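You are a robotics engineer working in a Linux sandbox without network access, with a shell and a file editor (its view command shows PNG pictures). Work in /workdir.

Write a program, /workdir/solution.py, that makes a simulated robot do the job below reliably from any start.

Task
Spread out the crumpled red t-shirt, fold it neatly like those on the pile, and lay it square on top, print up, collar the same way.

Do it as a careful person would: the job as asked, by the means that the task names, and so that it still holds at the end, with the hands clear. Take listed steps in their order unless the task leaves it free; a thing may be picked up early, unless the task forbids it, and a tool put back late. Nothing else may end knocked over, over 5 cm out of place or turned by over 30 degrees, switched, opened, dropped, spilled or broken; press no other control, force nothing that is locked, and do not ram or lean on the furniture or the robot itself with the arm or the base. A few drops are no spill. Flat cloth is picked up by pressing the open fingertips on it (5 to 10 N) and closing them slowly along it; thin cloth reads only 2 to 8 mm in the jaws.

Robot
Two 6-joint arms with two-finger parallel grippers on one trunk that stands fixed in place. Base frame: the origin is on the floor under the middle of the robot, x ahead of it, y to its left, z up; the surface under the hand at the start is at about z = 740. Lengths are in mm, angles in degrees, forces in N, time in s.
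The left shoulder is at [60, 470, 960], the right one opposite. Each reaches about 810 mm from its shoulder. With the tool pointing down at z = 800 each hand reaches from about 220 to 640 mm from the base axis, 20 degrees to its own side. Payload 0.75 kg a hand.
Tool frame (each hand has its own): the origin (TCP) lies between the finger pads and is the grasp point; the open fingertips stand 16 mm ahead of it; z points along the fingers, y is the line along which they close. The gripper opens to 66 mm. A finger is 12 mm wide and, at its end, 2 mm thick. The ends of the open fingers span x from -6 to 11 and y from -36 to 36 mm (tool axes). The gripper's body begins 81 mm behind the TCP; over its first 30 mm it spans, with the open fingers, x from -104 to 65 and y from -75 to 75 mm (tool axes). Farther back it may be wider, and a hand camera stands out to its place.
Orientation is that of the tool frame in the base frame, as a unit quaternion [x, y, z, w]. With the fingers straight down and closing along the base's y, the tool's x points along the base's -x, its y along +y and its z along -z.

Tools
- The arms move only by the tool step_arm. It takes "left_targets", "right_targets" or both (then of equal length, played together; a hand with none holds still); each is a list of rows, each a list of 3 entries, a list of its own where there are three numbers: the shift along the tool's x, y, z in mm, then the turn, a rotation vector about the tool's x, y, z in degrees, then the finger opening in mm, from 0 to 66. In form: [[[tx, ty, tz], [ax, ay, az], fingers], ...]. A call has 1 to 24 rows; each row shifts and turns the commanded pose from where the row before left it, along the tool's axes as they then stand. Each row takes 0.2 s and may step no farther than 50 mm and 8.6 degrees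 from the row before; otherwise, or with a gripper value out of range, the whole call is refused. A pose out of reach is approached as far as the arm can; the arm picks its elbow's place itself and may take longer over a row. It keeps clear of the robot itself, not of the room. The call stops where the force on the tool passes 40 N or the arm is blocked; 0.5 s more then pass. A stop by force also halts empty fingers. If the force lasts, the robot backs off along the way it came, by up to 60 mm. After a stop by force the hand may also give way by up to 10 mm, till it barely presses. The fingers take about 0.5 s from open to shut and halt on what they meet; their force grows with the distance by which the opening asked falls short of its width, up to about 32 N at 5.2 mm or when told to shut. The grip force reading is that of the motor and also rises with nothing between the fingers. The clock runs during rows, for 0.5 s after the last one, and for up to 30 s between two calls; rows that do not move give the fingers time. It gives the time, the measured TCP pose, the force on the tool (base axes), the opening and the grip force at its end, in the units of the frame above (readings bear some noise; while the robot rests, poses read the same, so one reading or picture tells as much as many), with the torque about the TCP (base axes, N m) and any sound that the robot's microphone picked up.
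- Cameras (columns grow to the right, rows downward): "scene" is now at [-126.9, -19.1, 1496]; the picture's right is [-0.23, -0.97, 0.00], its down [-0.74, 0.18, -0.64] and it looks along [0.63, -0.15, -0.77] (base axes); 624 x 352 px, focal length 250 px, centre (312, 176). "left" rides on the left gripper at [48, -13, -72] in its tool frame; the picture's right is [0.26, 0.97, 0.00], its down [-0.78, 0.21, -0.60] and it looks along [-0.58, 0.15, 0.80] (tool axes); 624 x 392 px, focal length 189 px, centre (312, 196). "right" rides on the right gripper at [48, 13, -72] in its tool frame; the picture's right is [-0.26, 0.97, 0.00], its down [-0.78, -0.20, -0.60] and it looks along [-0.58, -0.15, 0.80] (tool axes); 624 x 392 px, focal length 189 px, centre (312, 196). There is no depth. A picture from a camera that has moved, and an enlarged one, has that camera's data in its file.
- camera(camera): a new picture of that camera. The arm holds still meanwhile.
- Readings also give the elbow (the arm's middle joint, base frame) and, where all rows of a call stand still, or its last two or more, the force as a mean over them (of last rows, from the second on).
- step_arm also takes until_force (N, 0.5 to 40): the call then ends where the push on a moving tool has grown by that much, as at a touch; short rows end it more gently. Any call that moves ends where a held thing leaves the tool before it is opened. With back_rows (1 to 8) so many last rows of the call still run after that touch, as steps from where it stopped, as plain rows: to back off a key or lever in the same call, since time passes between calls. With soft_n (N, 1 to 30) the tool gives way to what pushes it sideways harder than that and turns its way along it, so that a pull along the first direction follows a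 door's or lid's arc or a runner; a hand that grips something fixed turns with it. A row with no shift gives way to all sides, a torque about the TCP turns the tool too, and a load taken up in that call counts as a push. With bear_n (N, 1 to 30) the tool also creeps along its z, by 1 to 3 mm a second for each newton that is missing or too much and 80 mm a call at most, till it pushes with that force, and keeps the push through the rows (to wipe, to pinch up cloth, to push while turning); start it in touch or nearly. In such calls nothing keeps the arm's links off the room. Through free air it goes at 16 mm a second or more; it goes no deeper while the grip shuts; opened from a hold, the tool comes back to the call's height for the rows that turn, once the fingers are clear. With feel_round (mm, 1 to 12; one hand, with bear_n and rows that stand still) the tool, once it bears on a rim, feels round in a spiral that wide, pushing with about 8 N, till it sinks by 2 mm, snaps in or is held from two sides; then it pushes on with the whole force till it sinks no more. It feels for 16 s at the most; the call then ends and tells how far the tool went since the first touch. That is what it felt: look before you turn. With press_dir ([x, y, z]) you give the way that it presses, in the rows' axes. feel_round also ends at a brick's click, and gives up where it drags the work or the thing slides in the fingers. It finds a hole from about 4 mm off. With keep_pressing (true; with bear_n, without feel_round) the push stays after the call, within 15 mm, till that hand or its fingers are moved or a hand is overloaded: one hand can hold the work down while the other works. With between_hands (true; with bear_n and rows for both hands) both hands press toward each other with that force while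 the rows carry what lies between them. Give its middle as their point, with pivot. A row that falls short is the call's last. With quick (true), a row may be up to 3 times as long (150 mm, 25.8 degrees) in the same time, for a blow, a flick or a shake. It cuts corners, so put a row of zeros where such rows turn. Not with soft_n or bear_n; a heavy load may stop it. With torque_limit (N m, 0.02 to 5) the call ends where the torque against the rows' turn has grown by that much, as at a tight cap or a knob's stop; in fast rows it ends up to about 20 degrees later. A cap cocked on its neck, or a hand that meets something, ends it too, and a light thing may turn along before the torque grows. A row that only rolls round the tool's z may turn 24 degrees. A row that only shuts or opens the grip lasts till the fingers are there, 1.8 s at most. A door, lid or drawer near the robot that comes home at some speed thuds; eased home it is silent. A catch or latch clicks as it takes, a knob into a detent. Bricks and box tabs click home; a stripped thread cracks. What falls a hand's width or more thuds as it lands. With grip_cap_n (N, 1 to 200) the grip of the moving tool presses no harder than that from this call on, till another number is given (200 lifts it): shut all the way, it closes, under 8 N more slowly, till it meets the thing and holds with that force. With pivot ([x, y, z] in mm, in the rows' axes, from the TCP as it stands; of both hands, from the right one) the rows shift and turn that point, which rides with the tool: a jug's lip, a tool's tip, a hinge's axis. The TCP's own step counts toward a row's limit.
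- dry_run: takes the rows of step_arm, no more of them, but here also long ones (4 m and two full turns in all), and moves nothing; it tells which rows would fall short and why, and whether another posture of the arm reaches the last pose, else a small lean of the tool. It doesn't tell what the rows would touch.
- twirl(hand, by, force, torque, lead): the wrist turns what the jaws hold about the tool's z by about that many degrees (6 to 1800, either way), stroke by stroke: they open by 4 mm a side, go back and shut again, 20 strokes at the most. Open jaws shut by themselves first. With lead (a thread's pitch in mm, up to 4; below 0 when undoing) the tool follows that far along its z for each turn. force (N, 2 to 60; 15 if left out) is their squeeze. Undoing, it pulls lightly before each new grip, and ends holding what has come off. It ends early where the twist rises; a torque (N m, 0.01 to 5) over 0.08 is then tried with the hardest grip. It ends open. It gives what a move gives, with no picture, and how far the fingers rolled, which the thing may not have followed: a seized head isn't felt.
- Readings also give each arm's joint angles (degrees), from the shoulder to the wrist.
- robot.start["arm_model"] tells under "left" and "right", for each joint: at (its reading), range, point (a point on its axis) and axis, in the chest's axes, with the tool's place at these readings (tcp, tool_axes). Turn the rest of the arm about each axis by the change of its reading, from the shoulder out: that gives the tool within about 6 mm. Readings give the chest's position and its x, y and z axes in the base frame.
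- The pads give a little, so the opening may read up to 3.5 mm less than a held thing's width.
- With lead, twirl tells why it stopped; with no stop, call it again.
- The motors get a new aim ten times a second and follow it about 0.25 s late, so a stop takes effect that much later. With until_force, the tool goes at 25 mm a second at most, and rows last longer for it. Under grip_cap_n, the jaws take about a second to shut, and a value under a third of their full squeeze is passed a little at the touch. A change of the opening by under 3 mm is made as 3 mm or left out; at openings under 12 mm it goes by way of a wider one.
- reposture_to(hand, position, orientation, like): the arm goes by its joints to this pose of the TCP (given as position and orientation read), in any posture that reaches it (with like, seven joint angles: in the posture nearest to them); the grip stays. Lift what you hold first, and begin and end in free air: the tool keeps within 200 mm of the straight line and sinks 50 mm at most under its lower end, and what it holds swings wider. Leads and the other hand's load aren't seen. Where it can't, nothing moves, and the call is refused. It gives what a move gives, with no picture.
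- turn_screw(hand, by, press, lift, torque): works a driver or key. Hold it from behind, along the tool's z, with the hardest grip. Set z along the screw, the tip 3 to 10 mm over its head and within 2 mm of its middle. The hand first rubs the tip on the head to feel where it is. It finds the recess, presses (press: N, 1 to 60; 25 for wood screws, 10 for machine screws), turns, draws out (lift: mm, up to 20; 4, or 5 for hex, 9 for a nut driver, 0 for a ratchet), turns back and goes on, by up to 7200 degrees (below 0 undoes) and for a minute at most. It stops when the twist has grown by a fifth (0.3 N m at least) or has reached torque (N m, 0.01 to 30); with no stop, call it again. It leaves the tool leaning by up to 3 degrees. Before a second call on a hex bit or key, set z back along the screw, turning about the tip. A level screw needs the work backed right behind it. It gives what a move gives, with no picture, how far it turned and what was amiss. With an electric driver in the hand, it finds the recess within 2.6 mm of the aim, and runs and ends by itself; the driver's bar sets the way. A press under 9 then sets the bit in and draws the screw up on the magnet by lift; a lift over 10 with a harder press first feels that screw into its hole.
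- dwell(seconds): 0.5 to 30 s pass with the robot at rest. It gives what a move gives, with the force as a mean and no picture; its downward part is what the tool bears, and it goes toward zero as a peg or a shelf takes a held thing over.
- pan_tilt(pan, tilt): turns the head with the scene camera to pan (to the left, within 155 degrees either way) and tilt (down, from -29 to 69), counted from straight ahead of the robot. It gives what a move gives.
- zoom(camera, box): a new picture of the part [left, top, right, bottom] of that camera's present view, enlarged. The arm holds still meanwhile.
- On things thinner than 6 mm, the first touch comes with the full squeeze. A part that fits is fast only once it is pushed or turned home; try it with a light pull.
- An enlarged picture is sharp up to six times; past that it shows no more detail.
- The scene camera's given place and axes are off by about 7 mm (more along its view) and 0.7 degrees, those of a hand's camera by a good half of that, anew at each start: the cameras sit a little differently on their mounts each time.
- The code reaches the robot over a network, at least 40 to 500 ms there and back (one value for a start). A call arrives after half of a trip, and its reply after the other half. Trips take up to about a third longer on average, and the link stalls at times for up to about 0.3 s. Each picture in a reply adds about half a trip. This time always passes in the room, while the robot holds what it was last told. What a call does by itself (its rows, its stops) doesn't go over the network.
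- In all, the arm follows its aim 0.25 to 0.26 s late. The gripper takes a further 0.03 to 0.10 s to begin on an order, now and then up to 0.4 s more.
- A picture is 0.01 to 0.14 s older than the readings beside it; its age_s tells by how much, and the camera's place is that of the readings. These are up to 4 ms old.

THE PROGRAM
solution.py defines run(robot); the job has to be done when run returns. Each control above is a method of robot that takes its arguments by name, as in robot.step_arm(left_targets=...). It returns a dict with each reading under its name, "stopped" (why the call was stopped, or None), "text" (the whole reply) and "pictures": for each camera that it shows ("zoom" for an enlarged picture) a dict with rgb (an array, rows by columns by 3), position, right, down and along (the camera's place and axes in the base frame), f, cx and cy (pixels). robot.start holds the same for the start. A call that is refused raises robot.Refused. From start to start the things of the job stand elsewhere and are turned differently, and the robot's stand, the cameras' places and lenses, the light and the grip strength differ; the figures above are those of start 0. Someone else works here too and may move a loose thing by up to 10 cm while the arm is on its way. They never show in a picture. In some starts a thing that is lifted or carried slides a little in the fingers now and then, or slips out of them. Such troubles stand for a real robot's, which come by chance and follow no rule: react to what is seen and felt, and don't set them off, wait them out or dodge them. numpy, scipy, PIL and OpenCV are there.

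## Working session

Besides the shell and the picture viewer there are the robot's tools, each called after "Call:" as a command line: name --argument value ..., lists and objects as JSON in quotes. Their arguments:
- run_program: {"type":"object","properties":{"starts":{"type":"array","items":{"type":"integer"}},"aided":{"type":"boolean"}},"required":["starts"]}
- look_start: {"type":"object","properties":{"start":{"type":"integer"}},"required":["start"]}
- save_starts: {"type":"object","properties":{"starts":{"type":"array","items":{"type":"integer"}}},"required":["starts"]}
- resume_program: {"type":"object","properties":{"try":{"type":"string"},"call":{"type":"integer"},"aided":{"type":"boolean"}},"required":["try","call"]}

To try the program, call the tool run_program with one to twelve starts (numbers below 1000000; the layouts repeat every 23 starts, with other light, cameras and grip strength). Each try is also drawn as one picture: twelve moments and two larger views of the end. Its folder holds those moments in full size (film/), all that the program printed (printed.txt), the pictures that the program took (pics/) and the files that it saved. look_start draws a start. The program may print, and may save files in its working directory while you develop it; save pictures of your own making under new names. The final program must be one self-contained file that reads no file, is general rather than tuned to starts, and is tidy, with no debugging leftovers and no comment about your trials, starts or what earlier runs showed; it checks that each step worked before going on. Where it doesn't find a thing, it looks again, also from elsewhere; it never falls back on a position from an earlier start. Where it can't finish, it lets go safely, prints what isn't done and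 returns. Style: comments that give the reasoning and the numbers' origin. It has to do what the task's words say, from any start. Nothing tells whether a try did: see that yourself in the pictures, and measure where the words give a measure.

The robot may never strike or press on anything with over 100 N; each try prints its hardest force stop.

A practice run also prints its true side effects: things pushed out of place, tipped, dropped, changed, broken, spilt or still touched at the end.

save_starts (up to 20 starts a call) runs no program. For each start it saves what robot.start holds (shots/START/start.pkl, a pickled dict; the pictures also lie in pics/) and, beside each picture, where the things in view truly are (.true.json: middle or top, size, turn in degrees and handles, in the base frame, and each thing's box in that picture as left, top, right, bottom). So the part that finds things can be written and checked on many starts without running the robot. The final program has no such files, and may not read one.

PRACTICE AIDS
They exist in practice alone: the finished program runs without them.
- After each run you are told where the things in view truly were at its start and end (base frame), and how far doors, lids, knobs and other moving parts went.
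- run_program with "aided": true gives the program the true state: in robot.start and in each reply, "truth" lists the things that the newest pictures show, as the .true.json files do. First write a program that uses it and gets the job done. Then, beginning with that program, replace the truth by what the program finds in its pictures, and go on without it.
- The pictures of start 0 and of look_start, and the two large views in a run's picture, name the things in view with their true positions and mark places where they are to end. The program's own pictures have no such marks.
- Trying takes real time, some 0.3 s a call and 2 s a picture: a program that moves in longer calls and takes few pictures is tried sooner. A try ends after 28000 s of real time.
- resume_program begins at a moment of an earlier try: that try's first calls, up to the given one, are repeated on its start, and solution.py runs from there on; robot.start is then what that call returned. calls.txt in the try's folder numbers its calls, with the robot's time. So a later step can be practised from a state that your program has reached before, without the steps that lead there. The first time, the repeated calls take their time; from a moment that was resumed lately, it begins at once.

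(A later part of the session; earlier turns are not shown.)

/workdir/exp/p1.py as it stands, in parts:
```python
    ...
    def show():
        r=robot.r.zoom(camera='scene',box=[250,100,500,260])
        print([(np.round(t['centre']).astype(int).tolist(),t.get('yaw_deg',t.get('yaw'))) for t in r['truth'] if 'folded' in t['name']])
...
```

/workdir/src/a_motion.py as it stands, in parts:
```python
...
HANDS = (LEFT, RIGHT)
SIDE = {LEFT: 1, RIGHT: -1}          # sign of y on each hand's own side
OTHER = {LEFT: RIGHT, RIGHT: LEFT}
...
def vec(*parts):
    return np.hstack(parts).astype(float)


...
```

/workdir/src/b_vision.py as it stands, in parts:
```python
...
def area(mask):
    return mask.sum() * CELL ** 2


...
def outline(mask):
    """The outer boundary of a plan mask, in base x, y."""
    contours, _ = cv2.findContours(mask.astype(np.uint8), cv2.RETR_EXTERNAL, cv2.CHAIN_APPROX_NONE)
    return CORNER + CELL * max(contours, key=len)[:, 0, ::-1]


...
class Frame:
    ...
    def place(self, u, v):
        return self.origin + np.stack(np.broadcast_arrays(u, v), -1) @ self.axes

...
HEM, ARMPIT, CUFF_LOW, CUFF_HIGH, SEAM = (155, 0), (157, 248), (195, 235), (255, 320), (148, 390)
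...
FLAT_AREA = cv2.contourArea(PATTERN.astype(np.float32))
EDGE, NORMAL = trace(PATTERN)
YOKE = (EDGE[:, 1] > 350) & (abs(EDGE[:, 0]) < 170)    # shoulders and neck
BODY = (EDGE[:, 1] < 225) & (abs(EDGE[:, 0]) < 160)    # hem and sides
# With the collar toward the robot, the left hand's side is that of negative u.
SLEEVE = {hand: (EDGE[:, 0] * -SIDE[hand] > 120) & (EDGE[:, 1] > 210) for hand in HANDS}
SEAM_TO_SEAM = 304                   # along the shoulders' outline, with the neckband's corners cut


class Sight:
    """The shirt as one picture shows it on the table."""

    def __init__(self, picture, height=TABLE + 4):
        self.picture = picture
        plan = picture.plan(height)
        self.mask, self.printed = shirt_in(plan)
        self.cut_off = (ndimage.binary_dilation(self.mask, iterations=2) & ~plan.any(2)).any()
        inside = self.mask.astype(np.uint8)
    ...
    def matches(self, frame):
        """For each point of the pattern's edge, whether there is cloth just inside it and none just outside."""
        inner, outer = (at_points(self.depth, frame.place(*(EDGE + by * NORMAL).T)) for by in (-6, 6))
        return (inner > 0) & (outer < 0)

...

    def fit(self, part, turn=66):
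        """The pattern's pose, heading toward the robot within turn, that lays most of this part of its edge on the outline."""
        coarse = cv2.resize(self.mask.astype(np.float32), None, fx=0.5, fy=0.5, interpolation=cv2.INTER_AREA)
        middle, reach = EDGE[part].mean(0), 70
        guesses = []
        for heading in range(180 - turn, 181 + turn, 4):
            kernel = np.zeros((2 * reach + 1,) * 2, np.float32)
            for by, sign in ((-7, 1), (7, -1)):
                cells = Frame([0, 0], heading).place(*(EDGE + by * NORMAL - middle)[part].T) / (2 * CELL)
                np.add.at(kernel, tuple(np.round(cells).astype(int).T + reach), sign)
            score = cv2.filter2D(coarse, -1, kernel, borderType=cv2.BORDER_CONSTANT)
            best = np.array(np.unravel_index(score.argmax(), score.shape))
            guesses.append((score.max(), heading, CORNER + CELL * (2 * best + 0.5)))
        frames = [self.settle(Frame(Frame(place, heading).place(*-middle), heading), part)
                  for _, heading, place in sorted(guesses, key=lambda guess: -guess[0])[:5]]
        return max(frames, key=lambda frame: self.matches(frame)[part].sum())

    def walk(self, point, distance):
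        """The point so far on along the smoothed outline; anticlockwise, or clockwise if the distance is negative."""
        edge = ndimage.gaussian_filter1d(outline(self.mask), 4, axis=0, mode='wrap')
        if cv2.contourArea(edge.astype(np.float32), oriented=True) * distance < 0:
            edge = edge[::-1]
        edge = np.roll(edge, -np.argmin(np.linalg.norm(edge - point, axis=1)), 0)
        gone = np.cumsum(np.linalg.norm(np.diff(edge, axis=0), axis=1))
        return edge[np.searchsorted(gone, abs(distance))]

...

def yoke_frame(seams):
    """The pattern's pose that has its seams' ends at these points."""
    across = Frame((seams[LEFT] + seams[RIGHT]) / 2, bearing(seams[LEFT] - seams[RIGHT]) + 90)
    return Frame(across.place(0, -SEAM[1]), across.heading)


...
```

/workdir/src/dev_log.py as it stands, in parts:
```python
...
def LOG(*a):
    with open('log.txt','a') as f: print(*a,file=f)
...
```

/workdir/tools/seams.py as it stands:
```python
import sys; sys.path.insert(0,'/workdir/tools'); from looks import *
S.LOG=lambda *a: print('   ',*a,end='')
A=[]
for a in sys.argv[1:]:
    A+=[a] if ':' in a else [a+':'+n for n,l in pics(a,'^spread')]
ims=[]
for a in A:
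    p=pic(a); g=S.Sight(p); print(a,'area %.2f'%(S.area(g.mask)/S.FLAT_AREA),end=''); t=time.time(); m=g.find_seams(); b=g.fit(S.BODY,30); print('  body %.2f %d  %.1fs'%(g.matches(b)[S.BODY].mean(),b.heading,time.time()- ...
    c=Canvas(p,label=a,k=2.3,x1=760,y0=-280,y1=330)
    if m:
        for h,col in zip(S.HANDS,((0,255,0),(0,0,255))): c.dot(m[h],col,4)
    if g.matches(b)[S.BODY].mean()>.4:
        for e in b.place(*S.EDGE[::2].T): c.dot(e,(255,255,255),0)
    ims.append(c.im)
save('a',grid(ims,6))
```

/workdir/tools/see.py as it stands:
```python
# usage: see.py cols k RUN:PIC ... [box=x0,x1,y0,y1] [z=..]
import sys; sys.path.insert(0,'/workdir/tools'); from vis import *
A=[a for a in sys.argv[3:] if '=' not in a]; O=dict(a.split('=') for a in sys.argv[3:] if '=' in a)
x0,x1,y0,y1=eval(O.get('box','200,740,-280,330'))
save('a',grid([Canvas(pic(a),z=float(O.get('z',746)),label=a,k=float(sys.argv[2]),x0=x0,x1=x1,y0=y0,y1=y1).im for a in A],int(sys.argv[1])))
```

```bash
cd /workdir && time python tools/seams.py 038_start4 038_start14 041_start8 041_start22; cat tools/vis.py
```

```text
038_start4:020 area 0.35    seams {'left': (np.float64(-0.26), 170), 'right': (np.float64(-0.29), 111), 'yoke': (np.float64(-0.25), 162)}  body 0.37 -146  0.5s
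038_start4:046 area 0.65    seams {'left': (np.float64(0.15), -132), 'right': (np.float64(-0.15), -141), 'yoke': (np.float64(-0.05), -157)}  body 0.52 -178  0.5s
038_start4:061 area 0.94    seams {'left': (np.float64(-0.15), 116), 'right': (np.float64(-0.06), 166), 'yoke': (np.float64(0.17), 173)}  body 0.84 172  0.5s
038_start4:075 area 0.98    seams {'left': (np.float64(-0.08), 131), 'right': (np.float64(-0.11), -116), 'yoke': (np.float64(0.14), -176)}  body 0.73 -173  0.5s
038_start4:150 area 0.47    seams {'left': (np.float64(-0.21), -147), 'right': (np.float64(-0.09), 149), 'yoke': (np.float64(-0.19), 180)}  body 0.39 -172  0.5s
038_start4:170 area 0.68    seams {'left': (np.float64(0.1), -133), 'right': (np.float64(-0.29), -122), 'yoke': (np.float64(0.05), -153)}  body 0.44 174  0.5s
038_start14:020 area 0.35    seams {'left': (np.float64(-0.18), 114), 'right': (np.float64(-0.23), 140), 'yoke': (np.float64(-0.23), 176)}  body 0.27 151  0.5s
038_start14:045 area 0.67    seams {'left': (np.float64(0.06), -132), 'right': (np.float64(-0.36), -157), 'yoke': (np.float64(-0.01), -151)}  body 0.46 176  0.4s
038_start14:060 area 0.85    seams {'left': (np.float64(-0.17), 140), 'right': (np.float64(-0.08), 142), 'yoke': (np.float64(-0.15), 150)}  body 0.58 156  0.4s
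038_start14:082 area 0.66    seams {'left': (np.float64(-0.3), 146), 'right': (np.float64(0.15), 136), 'yoke': (np.float64(-0.05), 160)}  body 0.47 -173  0.5s
038_start14:095 area 0.95    seams {'left': (np.float64(-0.09), 110), 'right': (np.float64(0.1), 155), 'yoke': (np.float64(-0.02), -179)}  body 0.81 170  0.4s
041_start8:021 area 0.35    seams {'left': (np.float64(-0.23), 117), 'right': (np.float64(-0.23), 141), 'yoke': (np.float64(-0.23), -167)}  body 0.25 152  0.5s
041_start8:046 area 0.65    seams {'left': (np.float64(0.13), -131), 'right': (np.float64(-0.29), -158), 'yoke': (np.float64(-0.05), -155)}  body 0.45 175  0.5s
041_start8:062 area 0.94    seams {'left': (np.float64(-0.08), 118), 'right': (np.float64(-0.08), -125), 'yoke': (np.float64(0.18), 178)}  body 0.70 175  0.4s
041_start8:078 area 0.88    seams {'left': (np.float64(-0.06), 121), 'right': (np.float64(-0.09), -124), 'yoke': (np.float64(0.01), 174)}  body 0.70 177  0.4s
041_start8:092 area 0.74    seams {'left': (np.float64(-0.14), 128), 'right': (np.float64(-0.11), -119), 'yoke': (np.float64(0.02), -175)}  body 0.75 179  0.4s
041_start8:114 area 0.58    seams {'left': (np.float64(-0.32), 161), 'right': (np.float64(-0.12), 148), 'yoke': (np.float64(0.18), 166)}  body 0.54 -178  0.4s
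041_start8:127 area 0.99    seams {'left': (np.float64(-0.11), 107), 'right': (np.float64(0.13), 157), 'yoke': (np.float64(0.15), 163)}  body 0.73 164  0.4s
041_start8:141 area 1.00    seams {'left': (np.float64(-0.08), 123), 'right': (np.float64(0.13), 175), 'yoke': (np.float64(0.25), 178)}  body 0.71 -179  0.4s
041_start22:020 area 0.35    seams {'left': (np.float64(-0.32), -170), 'right': (np.float64(-0.23), 129), 'yoke': (np.float64(-0.22), 163)}  body 0.27 141  0.5s
041_start22:044 area 0.50    seams {'left': (np.float64(-0.09), -126), 'right': (np.float64(-0.3), -167), 'yoke': (np.float64(-0.02), -151)}  body 0.44 179  0.4s
041_start22:055 area 0.24    seams {'left': (np.float64(-0.15), 97), 'right': (np.float64(-0.38), -111), 'yoke': (np.float64(-0.33), -149)}  body 0.30 153  0.5s
041_start22:081 area 0.73    seams {'left': (np.float64(-0.24), -143), 'right': (np.float64(-0.32), 158), 'yoke': (np.float64(-0.18), -163)}  body 0.46 -179  0.5s
041_start22:102 area 0.54    seams {'left': (np.float64(-0.35), -117), 'right': (np.float64(-0.29), -108), 'yoke': (np.float64(-0.09), -171)}  body 0.57 -176  0.5s
041_start22:119 area 0.54    seams {'left': (np.float64(-0.36), -117), 'right': (np.float64(-0.35), -108), 'yoke': (np.float64(-0.11), -170)}  body 0.56 -175  0.4s
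041_start22:141 area 0.52    seams {'left': (np.float64(-0.32), 152), 'right': (np.float64(-0.18), 145), 'yoke': (np.float64(0.08), 151)}  body 0.45 -178  0.5s
041_start22:154 area 0.80    seams {'left': (np.float64(-0.38), -152), 'right': (np.float64(-0.21), 142), 'yoke': (np.float64(-0.23), 162)}  body 0.45 155  0.5s
041_start22:176 area 0.59    seams {'left': (np.float64(-0.23), 150), 'right': (np.float64(-0.05), 145), 'yoke': (np.float64(0.24), 146)}  body 0.51 -176  0.4s
041_start22:195 area 0.57    seams {'left': (np.float64(-0.3), 150), 'right': (np.float64(-0.24), -121), 'yoke': (np.float64(0.02), 171)}  body 0.57 179  0.4s
import sys; sys.path.insert(0,'/workdir/tools'); sys.path.insert(0,'/workdir')
from lib import load,grid,save,glob,np,cv2
import time,types,os,pickle
S=types.ModuleType('S'); exec(''.join(open(f).read() for f in sorted(glob.glob('/workdir/src/[a-c]_*.py'))),S.__dict__)
def pic(a,fix=None):
    f=glob.glob('/workdir/runs/'+a.replace(':','*/pics/')+'*.png')[0]; d=load(f); st=os.path.dirname(f)+'/../state.pkl'
    if fix is None and os.path.exists(st): fix=S.Rot.from_rotvec(pickle.load(open(st,'rb'))['fix'])
    return S.Picture(d) if fix is None else S.Picture(d,fix)
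class Canvas:
    def __init__(s,p,z=744,x0=200,x1=740,y0=-280,y1=400,k=1.25,label=''):
        s.x1,s.y1,s.k=x1,y1,k
        X,Y=np.meshgrid(np.arange(x1,x0,-k),np.arange(y1,y0,-k),indexing='ij'); s.im=p.sample(np.dstack([X,Y,X*0+z]))
        for x in range(-1000,1000,50):
            for y in range(-1000,1000,50): s.dot([x,y],(0,255,255),2 if x%100==0 and y%100==0 else 1)
        for x in range(300,800,100): cv2.putText(s.im,str(x),(1,s.px([x,0])[1]+4),0,.4,(255,255,255),1)
        for y in range(-500,600,100): cv2.putText(s.im,str(y),(s.px([0,y])[0]-12,s.im.shape[0]-3),0,.4,(255,255,255),1)
        cv2.putText(s.im,label,(30,14),0,.5,(255,255,0),1)
    def px(s,p): return (int(round((s.y1-p[1])/s.k)),int(round((s.x1-p[0])/s.k)))
    def dot(s,p,c=(255,255,255),r=1): cv2.circle(s.im,s.px(p),r,c,-1)
    def poly(s,P,c=(255,255,255)): cv2.polylines(s.im,[np.array([s.px(p) for p in P])],True,c,1)
def yoke(p,label='',**k):
    t=time.time(); g=S.Sight(p); t1=time.time(); f=g.find_yoke(); m=g.matches(f)
    print(label,'%.2f %.2f s'%(t1-t,time.time()-t1),f.origin.round(),round(f.heading),'yoke %.2f neck %.2f all %.2f'%(m[S.YOKE].mean(),m[S.NECK].mean(),m.mean()),'print',S.area(g.printed),'area',S.area(g.mask))
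    c=Canvas(p,label=label,**k); c.poly(S.outline(g.mask),(0,0,255))
    for e,ok in zip(f.place(*S.EDGE.T),m): c.dot(e,(0,255,0) if ok else (255,255,255))
    return c.im
if __name__=='__main__':
    save('a',grid([yoke(pic(a),a) for a in sys.argv[2:]],int(sys.argv[1])))
real	0m15.655s
user	0m14.505s
sys	0m0.312s
```

View /workdir/view/a.png

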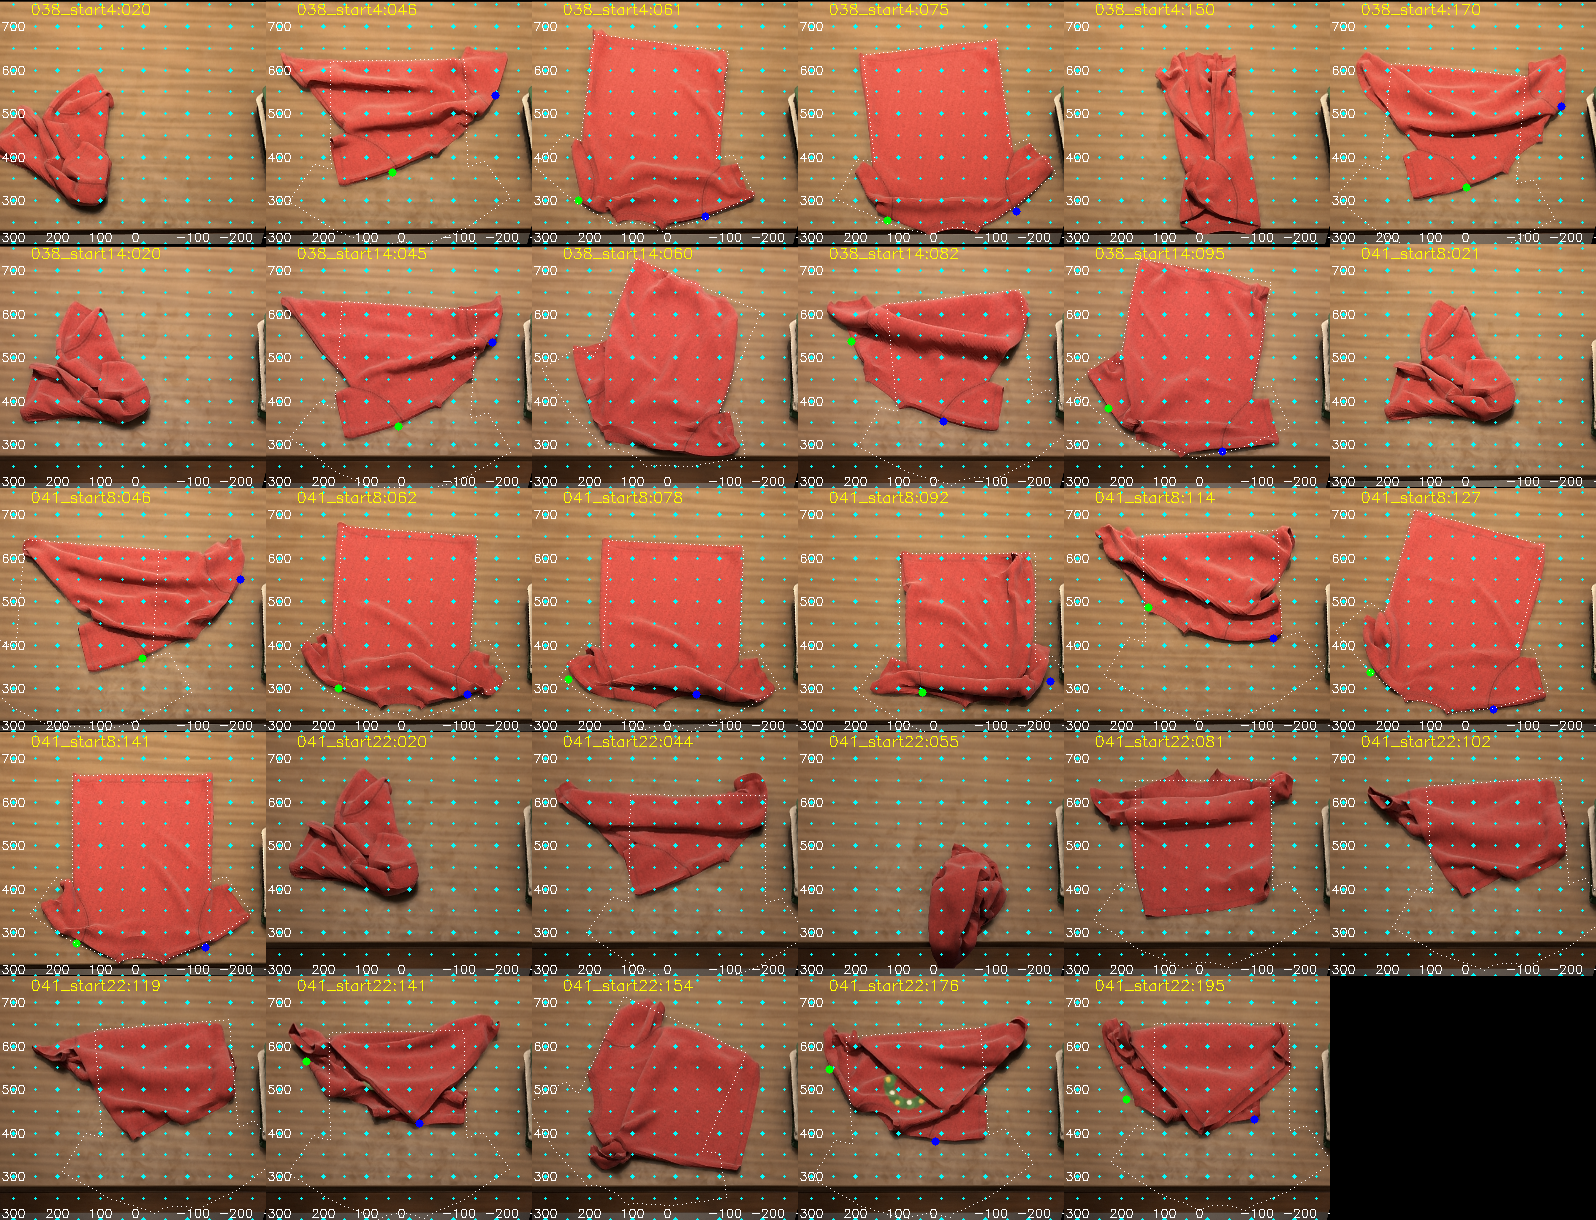

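```bash
cd /workdir && python tools/see.py 3 1.15 038_start4:046 038_start4:170 038_start14:045 038_start14:082 041_start8:046 041_start8:114 041_start22:044 041_start22:176 041_start22:195 box=290,700,-260,330
```

```text
(no output)
```

View /workdir/view/a.png

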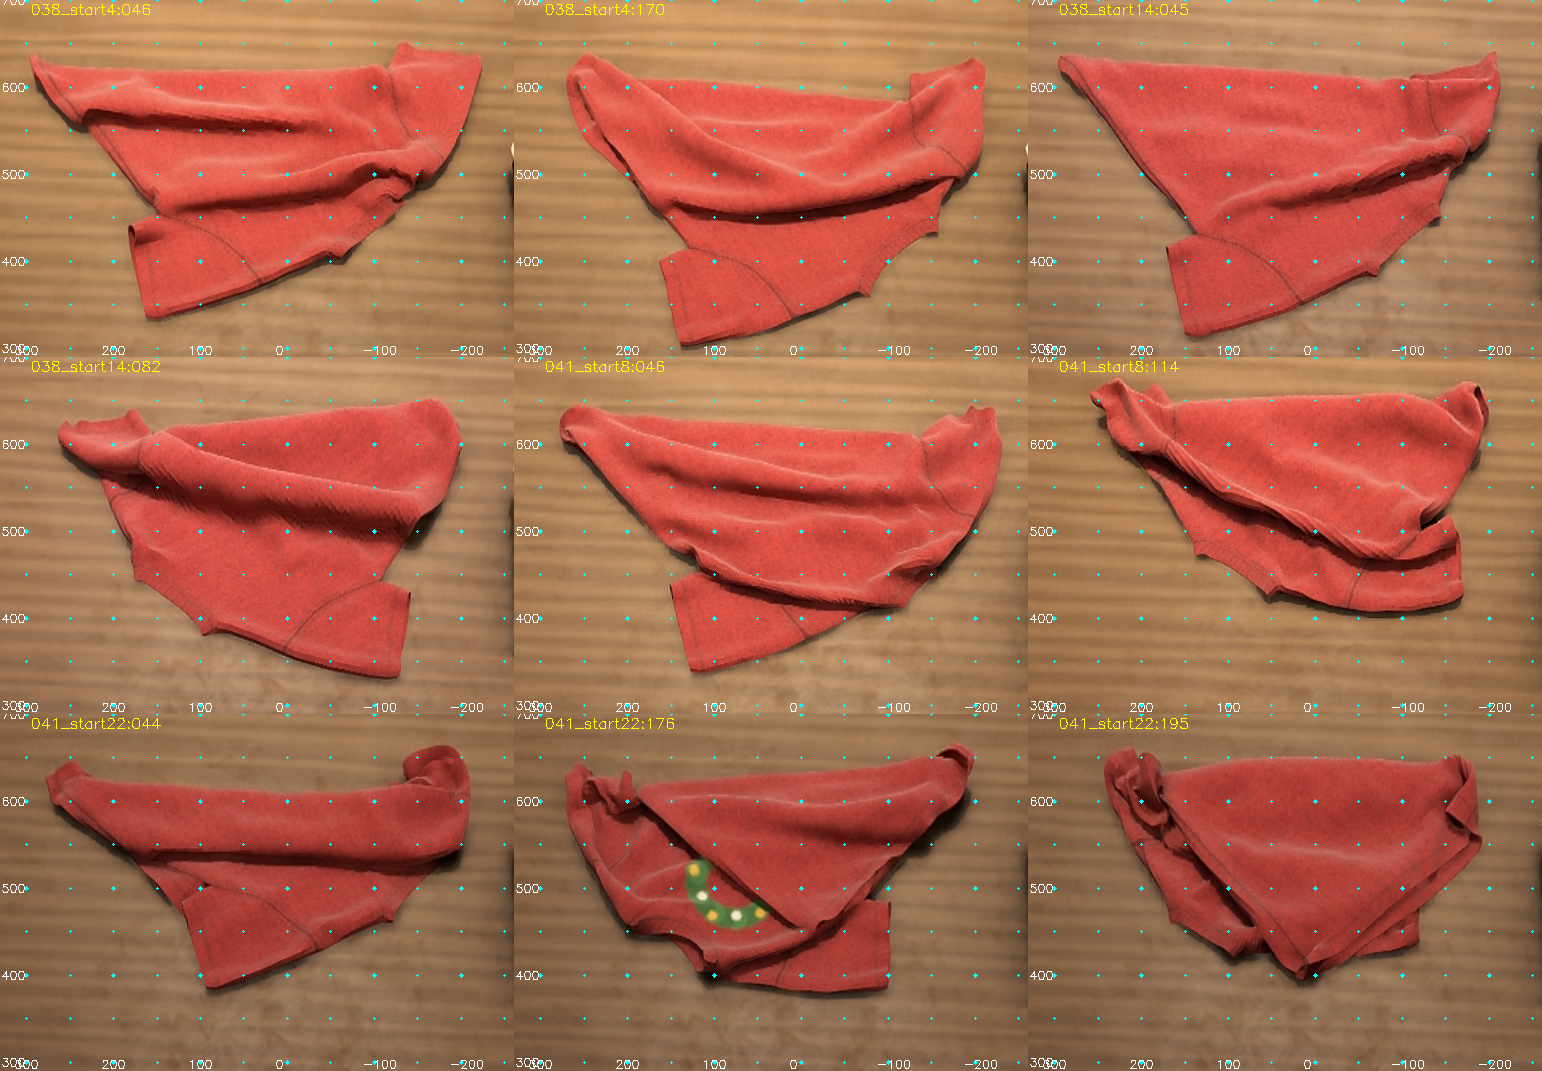

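```bash
cd /workdir && cp src/c_job.py exp/c_job_041.py && cp src/b_vision.py exp/b_vision_041.py && grep -h "^line\|^spread\|^fold at\|^hem\|^strip\|widths\|SETBACK" runs/041_start8/log.txt runs/041_start22/log.txt | cut -c1-200; python tools/see.py 4 1.4 038_start4:061 038_start4:075 038_start14:095 041_start8:062 041_start8:127 041_start8:141 041_start8:078 038_start14:060 box=220,720,-260,290
```

```text
spread None area 0.35 print 0.0
spread {'left': array([369.,   4.]), 'right': array([ 550., -221.])} area 0.65 print 0.0
line [629. 133.] -125.9 shown [  0.65 339.94 406.   219.04] amiss [-29.4 -54.1 -58.3 -15.3]
spread {'left': array([299., 164.]), 'right': array([ 287., -131.])} area 0.94 print 0.0
line [661.   8.] 178.5 shown [  0.94 406.43 326.   231.4 ] amiss [13.6  1.5 -2.7 -0.8]
spread {'left': array([320., 248.]), 'right': array([287., -46.])} area 0.88 print 0.0
line [632. -13.] 161.9 shown [  0.88 391.26 327.54 176.52] amiss [49.  18.1 15.4 11.8]
spread {'left': array([291.,  46.]), 'right': array([ 317., -249.])} area 0.74 print 0.0
line [611. -51.] -171.6 shown [  0.74 357.78 304.94 162.7 ] amiss [-80.4  -8.4  -8.5  -3.4]
spread {'left': array([486., 137.]), 'right': array([ 416., -151.])} area 0.58 print 0.0
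line [659.  10.] -178.1 shown [  0.58 254.57 393.   209.67] amiss [  3.6  -1.9  -0.  -15.6]
spread {'left': array([337., 238.]), 'right': array([252., -46.])} area 0.99 print 0.0
line [668. -21.] 162.8 shown [  0.99 433.65 325.   200.03] amiss [38.6 17.2  1.6  0.5]
spread {'left': array([275., 155.]), 'right': array([ 267., -141.])} area 1.0 print 0.0
line [663.   2.] 179.2 shown [  1.   436.18 323.   229.56] amiss [ 5.   0.8  1.2 -0.8]
line [663.   2.] 179.0 shown [  1.   436.08 323.   229.16] amiss [ 5.2  1.   1.3 -1.1]
fold at -96.65779378510797 223.17183522868123 more 29.31558757021594
fold at -90.65779378510797 94.34220621489206 more 26.000000000000057
   widths [(20, -123, 121), (75, -116, 110), (130, -108, 92), (185, -99, 71), (240, -90, 76), (295, -87, 87), (350, -83, 93), (405, -50, 76)]
strip [634. -18.] 174.5 length 417.0 top 97.0 all 126.0
hem left 125.878266527322 -13.635492196243701
   widths [(20, -80, 112), (75, -89, 105), (130, -98, 90), (185, -99, 69), (240, -93, 72), (295, -88, 84), (350, -87, 89), (405, -76, 78)]
strip [640. -22.] 174.5 length 423.0 top 97.0 all 116.0
hem right 116.36935424348336 34.99755005257653
   widths [(20, -76, 83), (75, -86, 91), (130, -94, 93), (185, -95, 81), (240, -89, 83), (295, -89, 87), (350, -87, 90), (405, -66, 75)]
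strip [639. -13.] 176.0 length 420.0 top 93.0 all 97.0
hem left 87.29365480945904 80.78700811765052
hem right 93.38329355742465 84.22798600634005
   widths [(20, -75, 78), (75, -85, 92), (130, -94, 95), (185, -94, 81), (240, -89, 83), (295, -89, 86), (350, -88, 90), (405, -68, 75)]
strip [639. -11.] 176.4 length 421.0 top 93.0 all 98.0
spread None area 0.35 print 0.0
spread None area 0.5 print 0.0
SETBACK spread_out the cloth has slipped from the left hand
spread None area 0.24 print 0.0
spread None area 0.73 print 0.0
spread None area 0.54 print 0.0
SETBACK spread_out the fingers get no hold of the cloth
spread None area 0.54 print 0.0
spread {'left': array([564., 238.]), 'right': array([421., -21.])} area 0.52 print 64.0
line [633. -24.] 137.6 shown [  0.52 255.48 391.   214.91] amiss [108.   42.4  43.5  13.4]
spread None area 0.8 print 0.0
spread {'left': array([547., 259.]), 'right': array([381.,  14.])} area 0.59 print 1984.0
spread {'left': array([476., 187.]), 'right': array([ 432., -106.])} area 0.57 print 0.0
line [655.   8.] 170.9 shown [  0.57 257.15 416.   213.91] amiss [36.6  9.1  9.   0.5]
```

View /workdir/view/a.png

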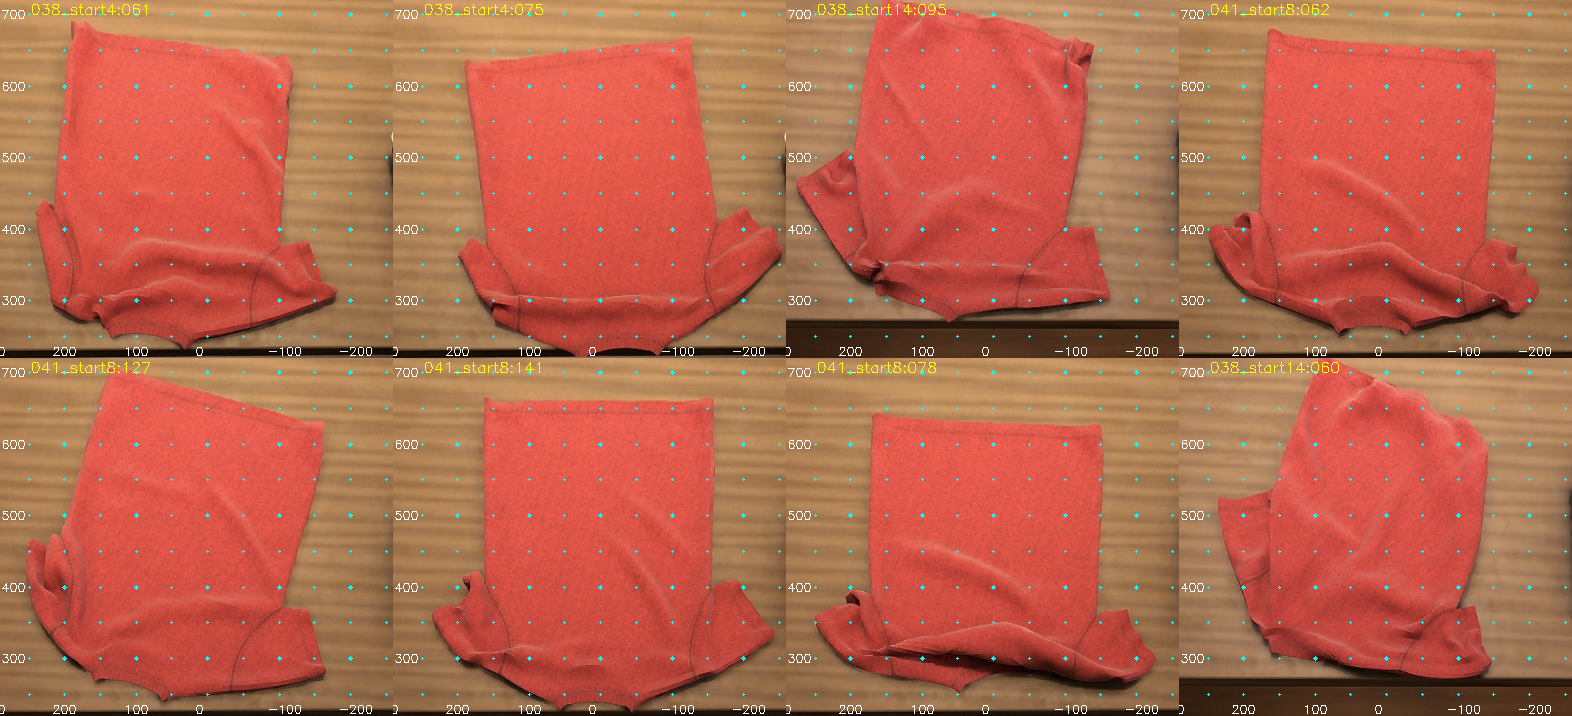

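```bash
cd /workdir && python - <<'EOF'
import re
p='src/b_vision.py'; s=open(p).read()
a=s.index("# With the collar toward the robot, the left hand's side is that of negative u.\nSLEEVE"); b=s.index("class Sight:")
s=s[:a]+"\n\n"+s[b:]
s=s.replace("BODY = (EDGE[:, 1] < 225) & (abs(EDGE[:, 0]) < 160)    # hem and sides\n\n\n","BODY = (EDGE[:, 1] < 225) & (abs(EDGE[:, 0]) < 160)    # hem and sides\n\n\n")
a=s.index("    def walk(self, point, distance):"); b=s.index("def yoke_frame(seams):")
s=s[:a]+'''    def walk(self, point, distances):
        """The points so far on along the smoothed outline: anticlockwise, or clockwise for negative distances."""
        edge = ndimage.gaussian_filter1d(outline(self.mask), 2, axis=0, mode='wrap')
        if cv2.contourArea(edge.astype(np.float32), oriented=True) < 0:
            edge = edge[::-1]
        edge = np.roll(edge, -np.argmin(np.linalg.norm(edge - point, axis=1)), 0)
        gone = np.cumsum(np.linalg.norm(edge - np.roll(edge, -1, 0), axis=1))
        return edge[np.searchsorted(gone, np.mod(distances, gone[-1]))]

    def find_seams(self):
        """For each hand, where a sleeve's seam meets the shoulder's edge; None if the shoulders do not show."""
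        if area(self.mask) > 0.8 * FLAT_AREA:
            yoke = self.fit(YOKE, 34)
            LOG('yoke', round(self.matches(yoke)[YOKE].mean(), 2), round(yoke.heading))  #DEV
            if self.matches(yoke)[YOKE].mean() > 0.8:      # chance fits reach 0.75
                return {hand: yoke.place(-SIDE[hand] * SEAM[0], SEAM[1]) for hand in HANDS}
        # Cloth bends but does not stretch, so the seams lie a known way along the outline from a sleeve's tip: 128,
        # and 400 where ridges take up some of it. Only that edge runs on so far without turning a corner.
        edge, found = outline(self.mask), []
        for hand in HANDS:
            tip = edge[np.argmax(edge @ [-1, 0.7 * SIDE[hand]])]
            cuff, cut, near, neck, far = self.walk(tip, SIDE[hand] * vec(-40, 40, 126, 200, 400))
            sharp, straight, reach = np.linalg.norm([cuff - cut, neck - tip, far - tip], axis=1)
            LOG('chain', hand, round(sharp), round(straight), round(reach))  #DEV
            if sharp < 68 and straight > 188 and reach > 345:
                found.append((reach, {hand: near, OTHER[hand]: far}))
        return max(found, key=lambda each: each[0])[1] if found else None


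'''+s[b:]
s=s.replace("def fit(self, part, turn=66):","def fit(self, part, turn):")
open(p,'w').write(s)
EOF
python tools/seams.py 038_start4 038_start14 041_start8 041_start22 | cut -c1-150
```

```text
038_start4:020 area 0.35    chain left 69 196 261    chain right 70 193 274  body 0.37 -146  0.1s
038_start4:046 area 0.65    chain left 61 198 384    chain right 76 198 242  body 0.52 -178  0.1s
038_start4:061 area 0.94    yoke 0.89 173  body 0.84 172  0.2s
038_start4:075 area 0.98    yoke 0.86 -176  body 0.73 -173  0.2s
038_start4:150 area 0.47    chain left 70 178 253    chain right 65 174 304  body 0.39 -172  0.1s
038_start4:170 area 0.68    chain left 62 196 370    chain right 73 200 257  body 0.44 174  0.1s
038_start14:020 area 0.35    chain left 54 196 284    chain right 74 194 272  body 0.27 151  0.1s
038_start14:045 area 0.67    chain left 62 197 373    chain right 76 199 244  body 0.46 176  0.1s
038_start14:060 area 0.85    yoke 0.57 150    chain left 73 197 291    chain right 62 199 359  body 0.58 156  0.2s
038_start14:082 area 0.66    chain left 74 196 244    chain right 61 199 367  body 0.47 -173  0.1s
038_start14:095 area 0.95    yoke 0.7 -179    chain left 77 189 317    chain right 56 201 373  body 0.81 170  0.2s
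041_start8:021 area 0.35    chain left 54 196 288    chain right 74 193 275  body 0.25 152  0.1s
041_start8:046 area 0.65    chain left 62 196 380    chain right 74 199 243  body 0.45 175  0.1s
041_start8:062 area 0.94    yoke 0.9 178  body 0.70 175  0.2s
041_start8:078 area 0.88    yoke 0.73 174    chain left 79 190 381    chain right 62 192 382  body 0.70 177  0.2s
041_start8:092 area 0.74    chain left 43 196 369    chain right 69 176 368  body 0.75 179  0.1s
041_start8:114 area 0.58    chain left 75 193 301    chain right 66 196 363  body 0.54 -178  0.1s
041_start8:127 area 0.99    yoke 0.87 163  body 0.73 164  0.2s
041_start8:141 area 1.00    yoke 0.97 178  body 0.71 -179  0.2s
041_start22:020 area 0.35    chain left 59 193 276    chain right 72 190 270  body 0.27 141  0.1s
041_start22:044 area 0.50    chain left 61 197 368    chain right 77 200 307  body 0.44 179  0.1s
041_start22:055 area 0.24    chain left 66 166 272    chain right 63 171 272  body 0.30 153  0.1s
041_start22:081 area 0.73    chain left 64 199 328    chain right 68 199 312  body 0.46 -179  0.1s
041_start22:102 area 0.54    chain left 68 191 314    chain right 76 193 316  body 0.57 -176  0.1s
041_start22:119 area 0.54    chain left 67 192 312    chain right 78 194 317  body 0.56 -175  0.1s
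041_start22:141 area 0.52    chain left 71 189 322    chain right 62 199 368  body 0.45 -178  0.1s
041_start22:154 area 0.80    yoke 0.49 162    chain left 67 186 344    chain right 65 200 333  body 0.45 155  0.2s
041_start22:176 area 0.59    chain left 75 190 293    chain right 63 199 368  body 0.51 -176  0.1s
041_start22:195 area 0.57    chain left 74 185 323    chain right 65 184 340  body 0.57 179  0.1s
```

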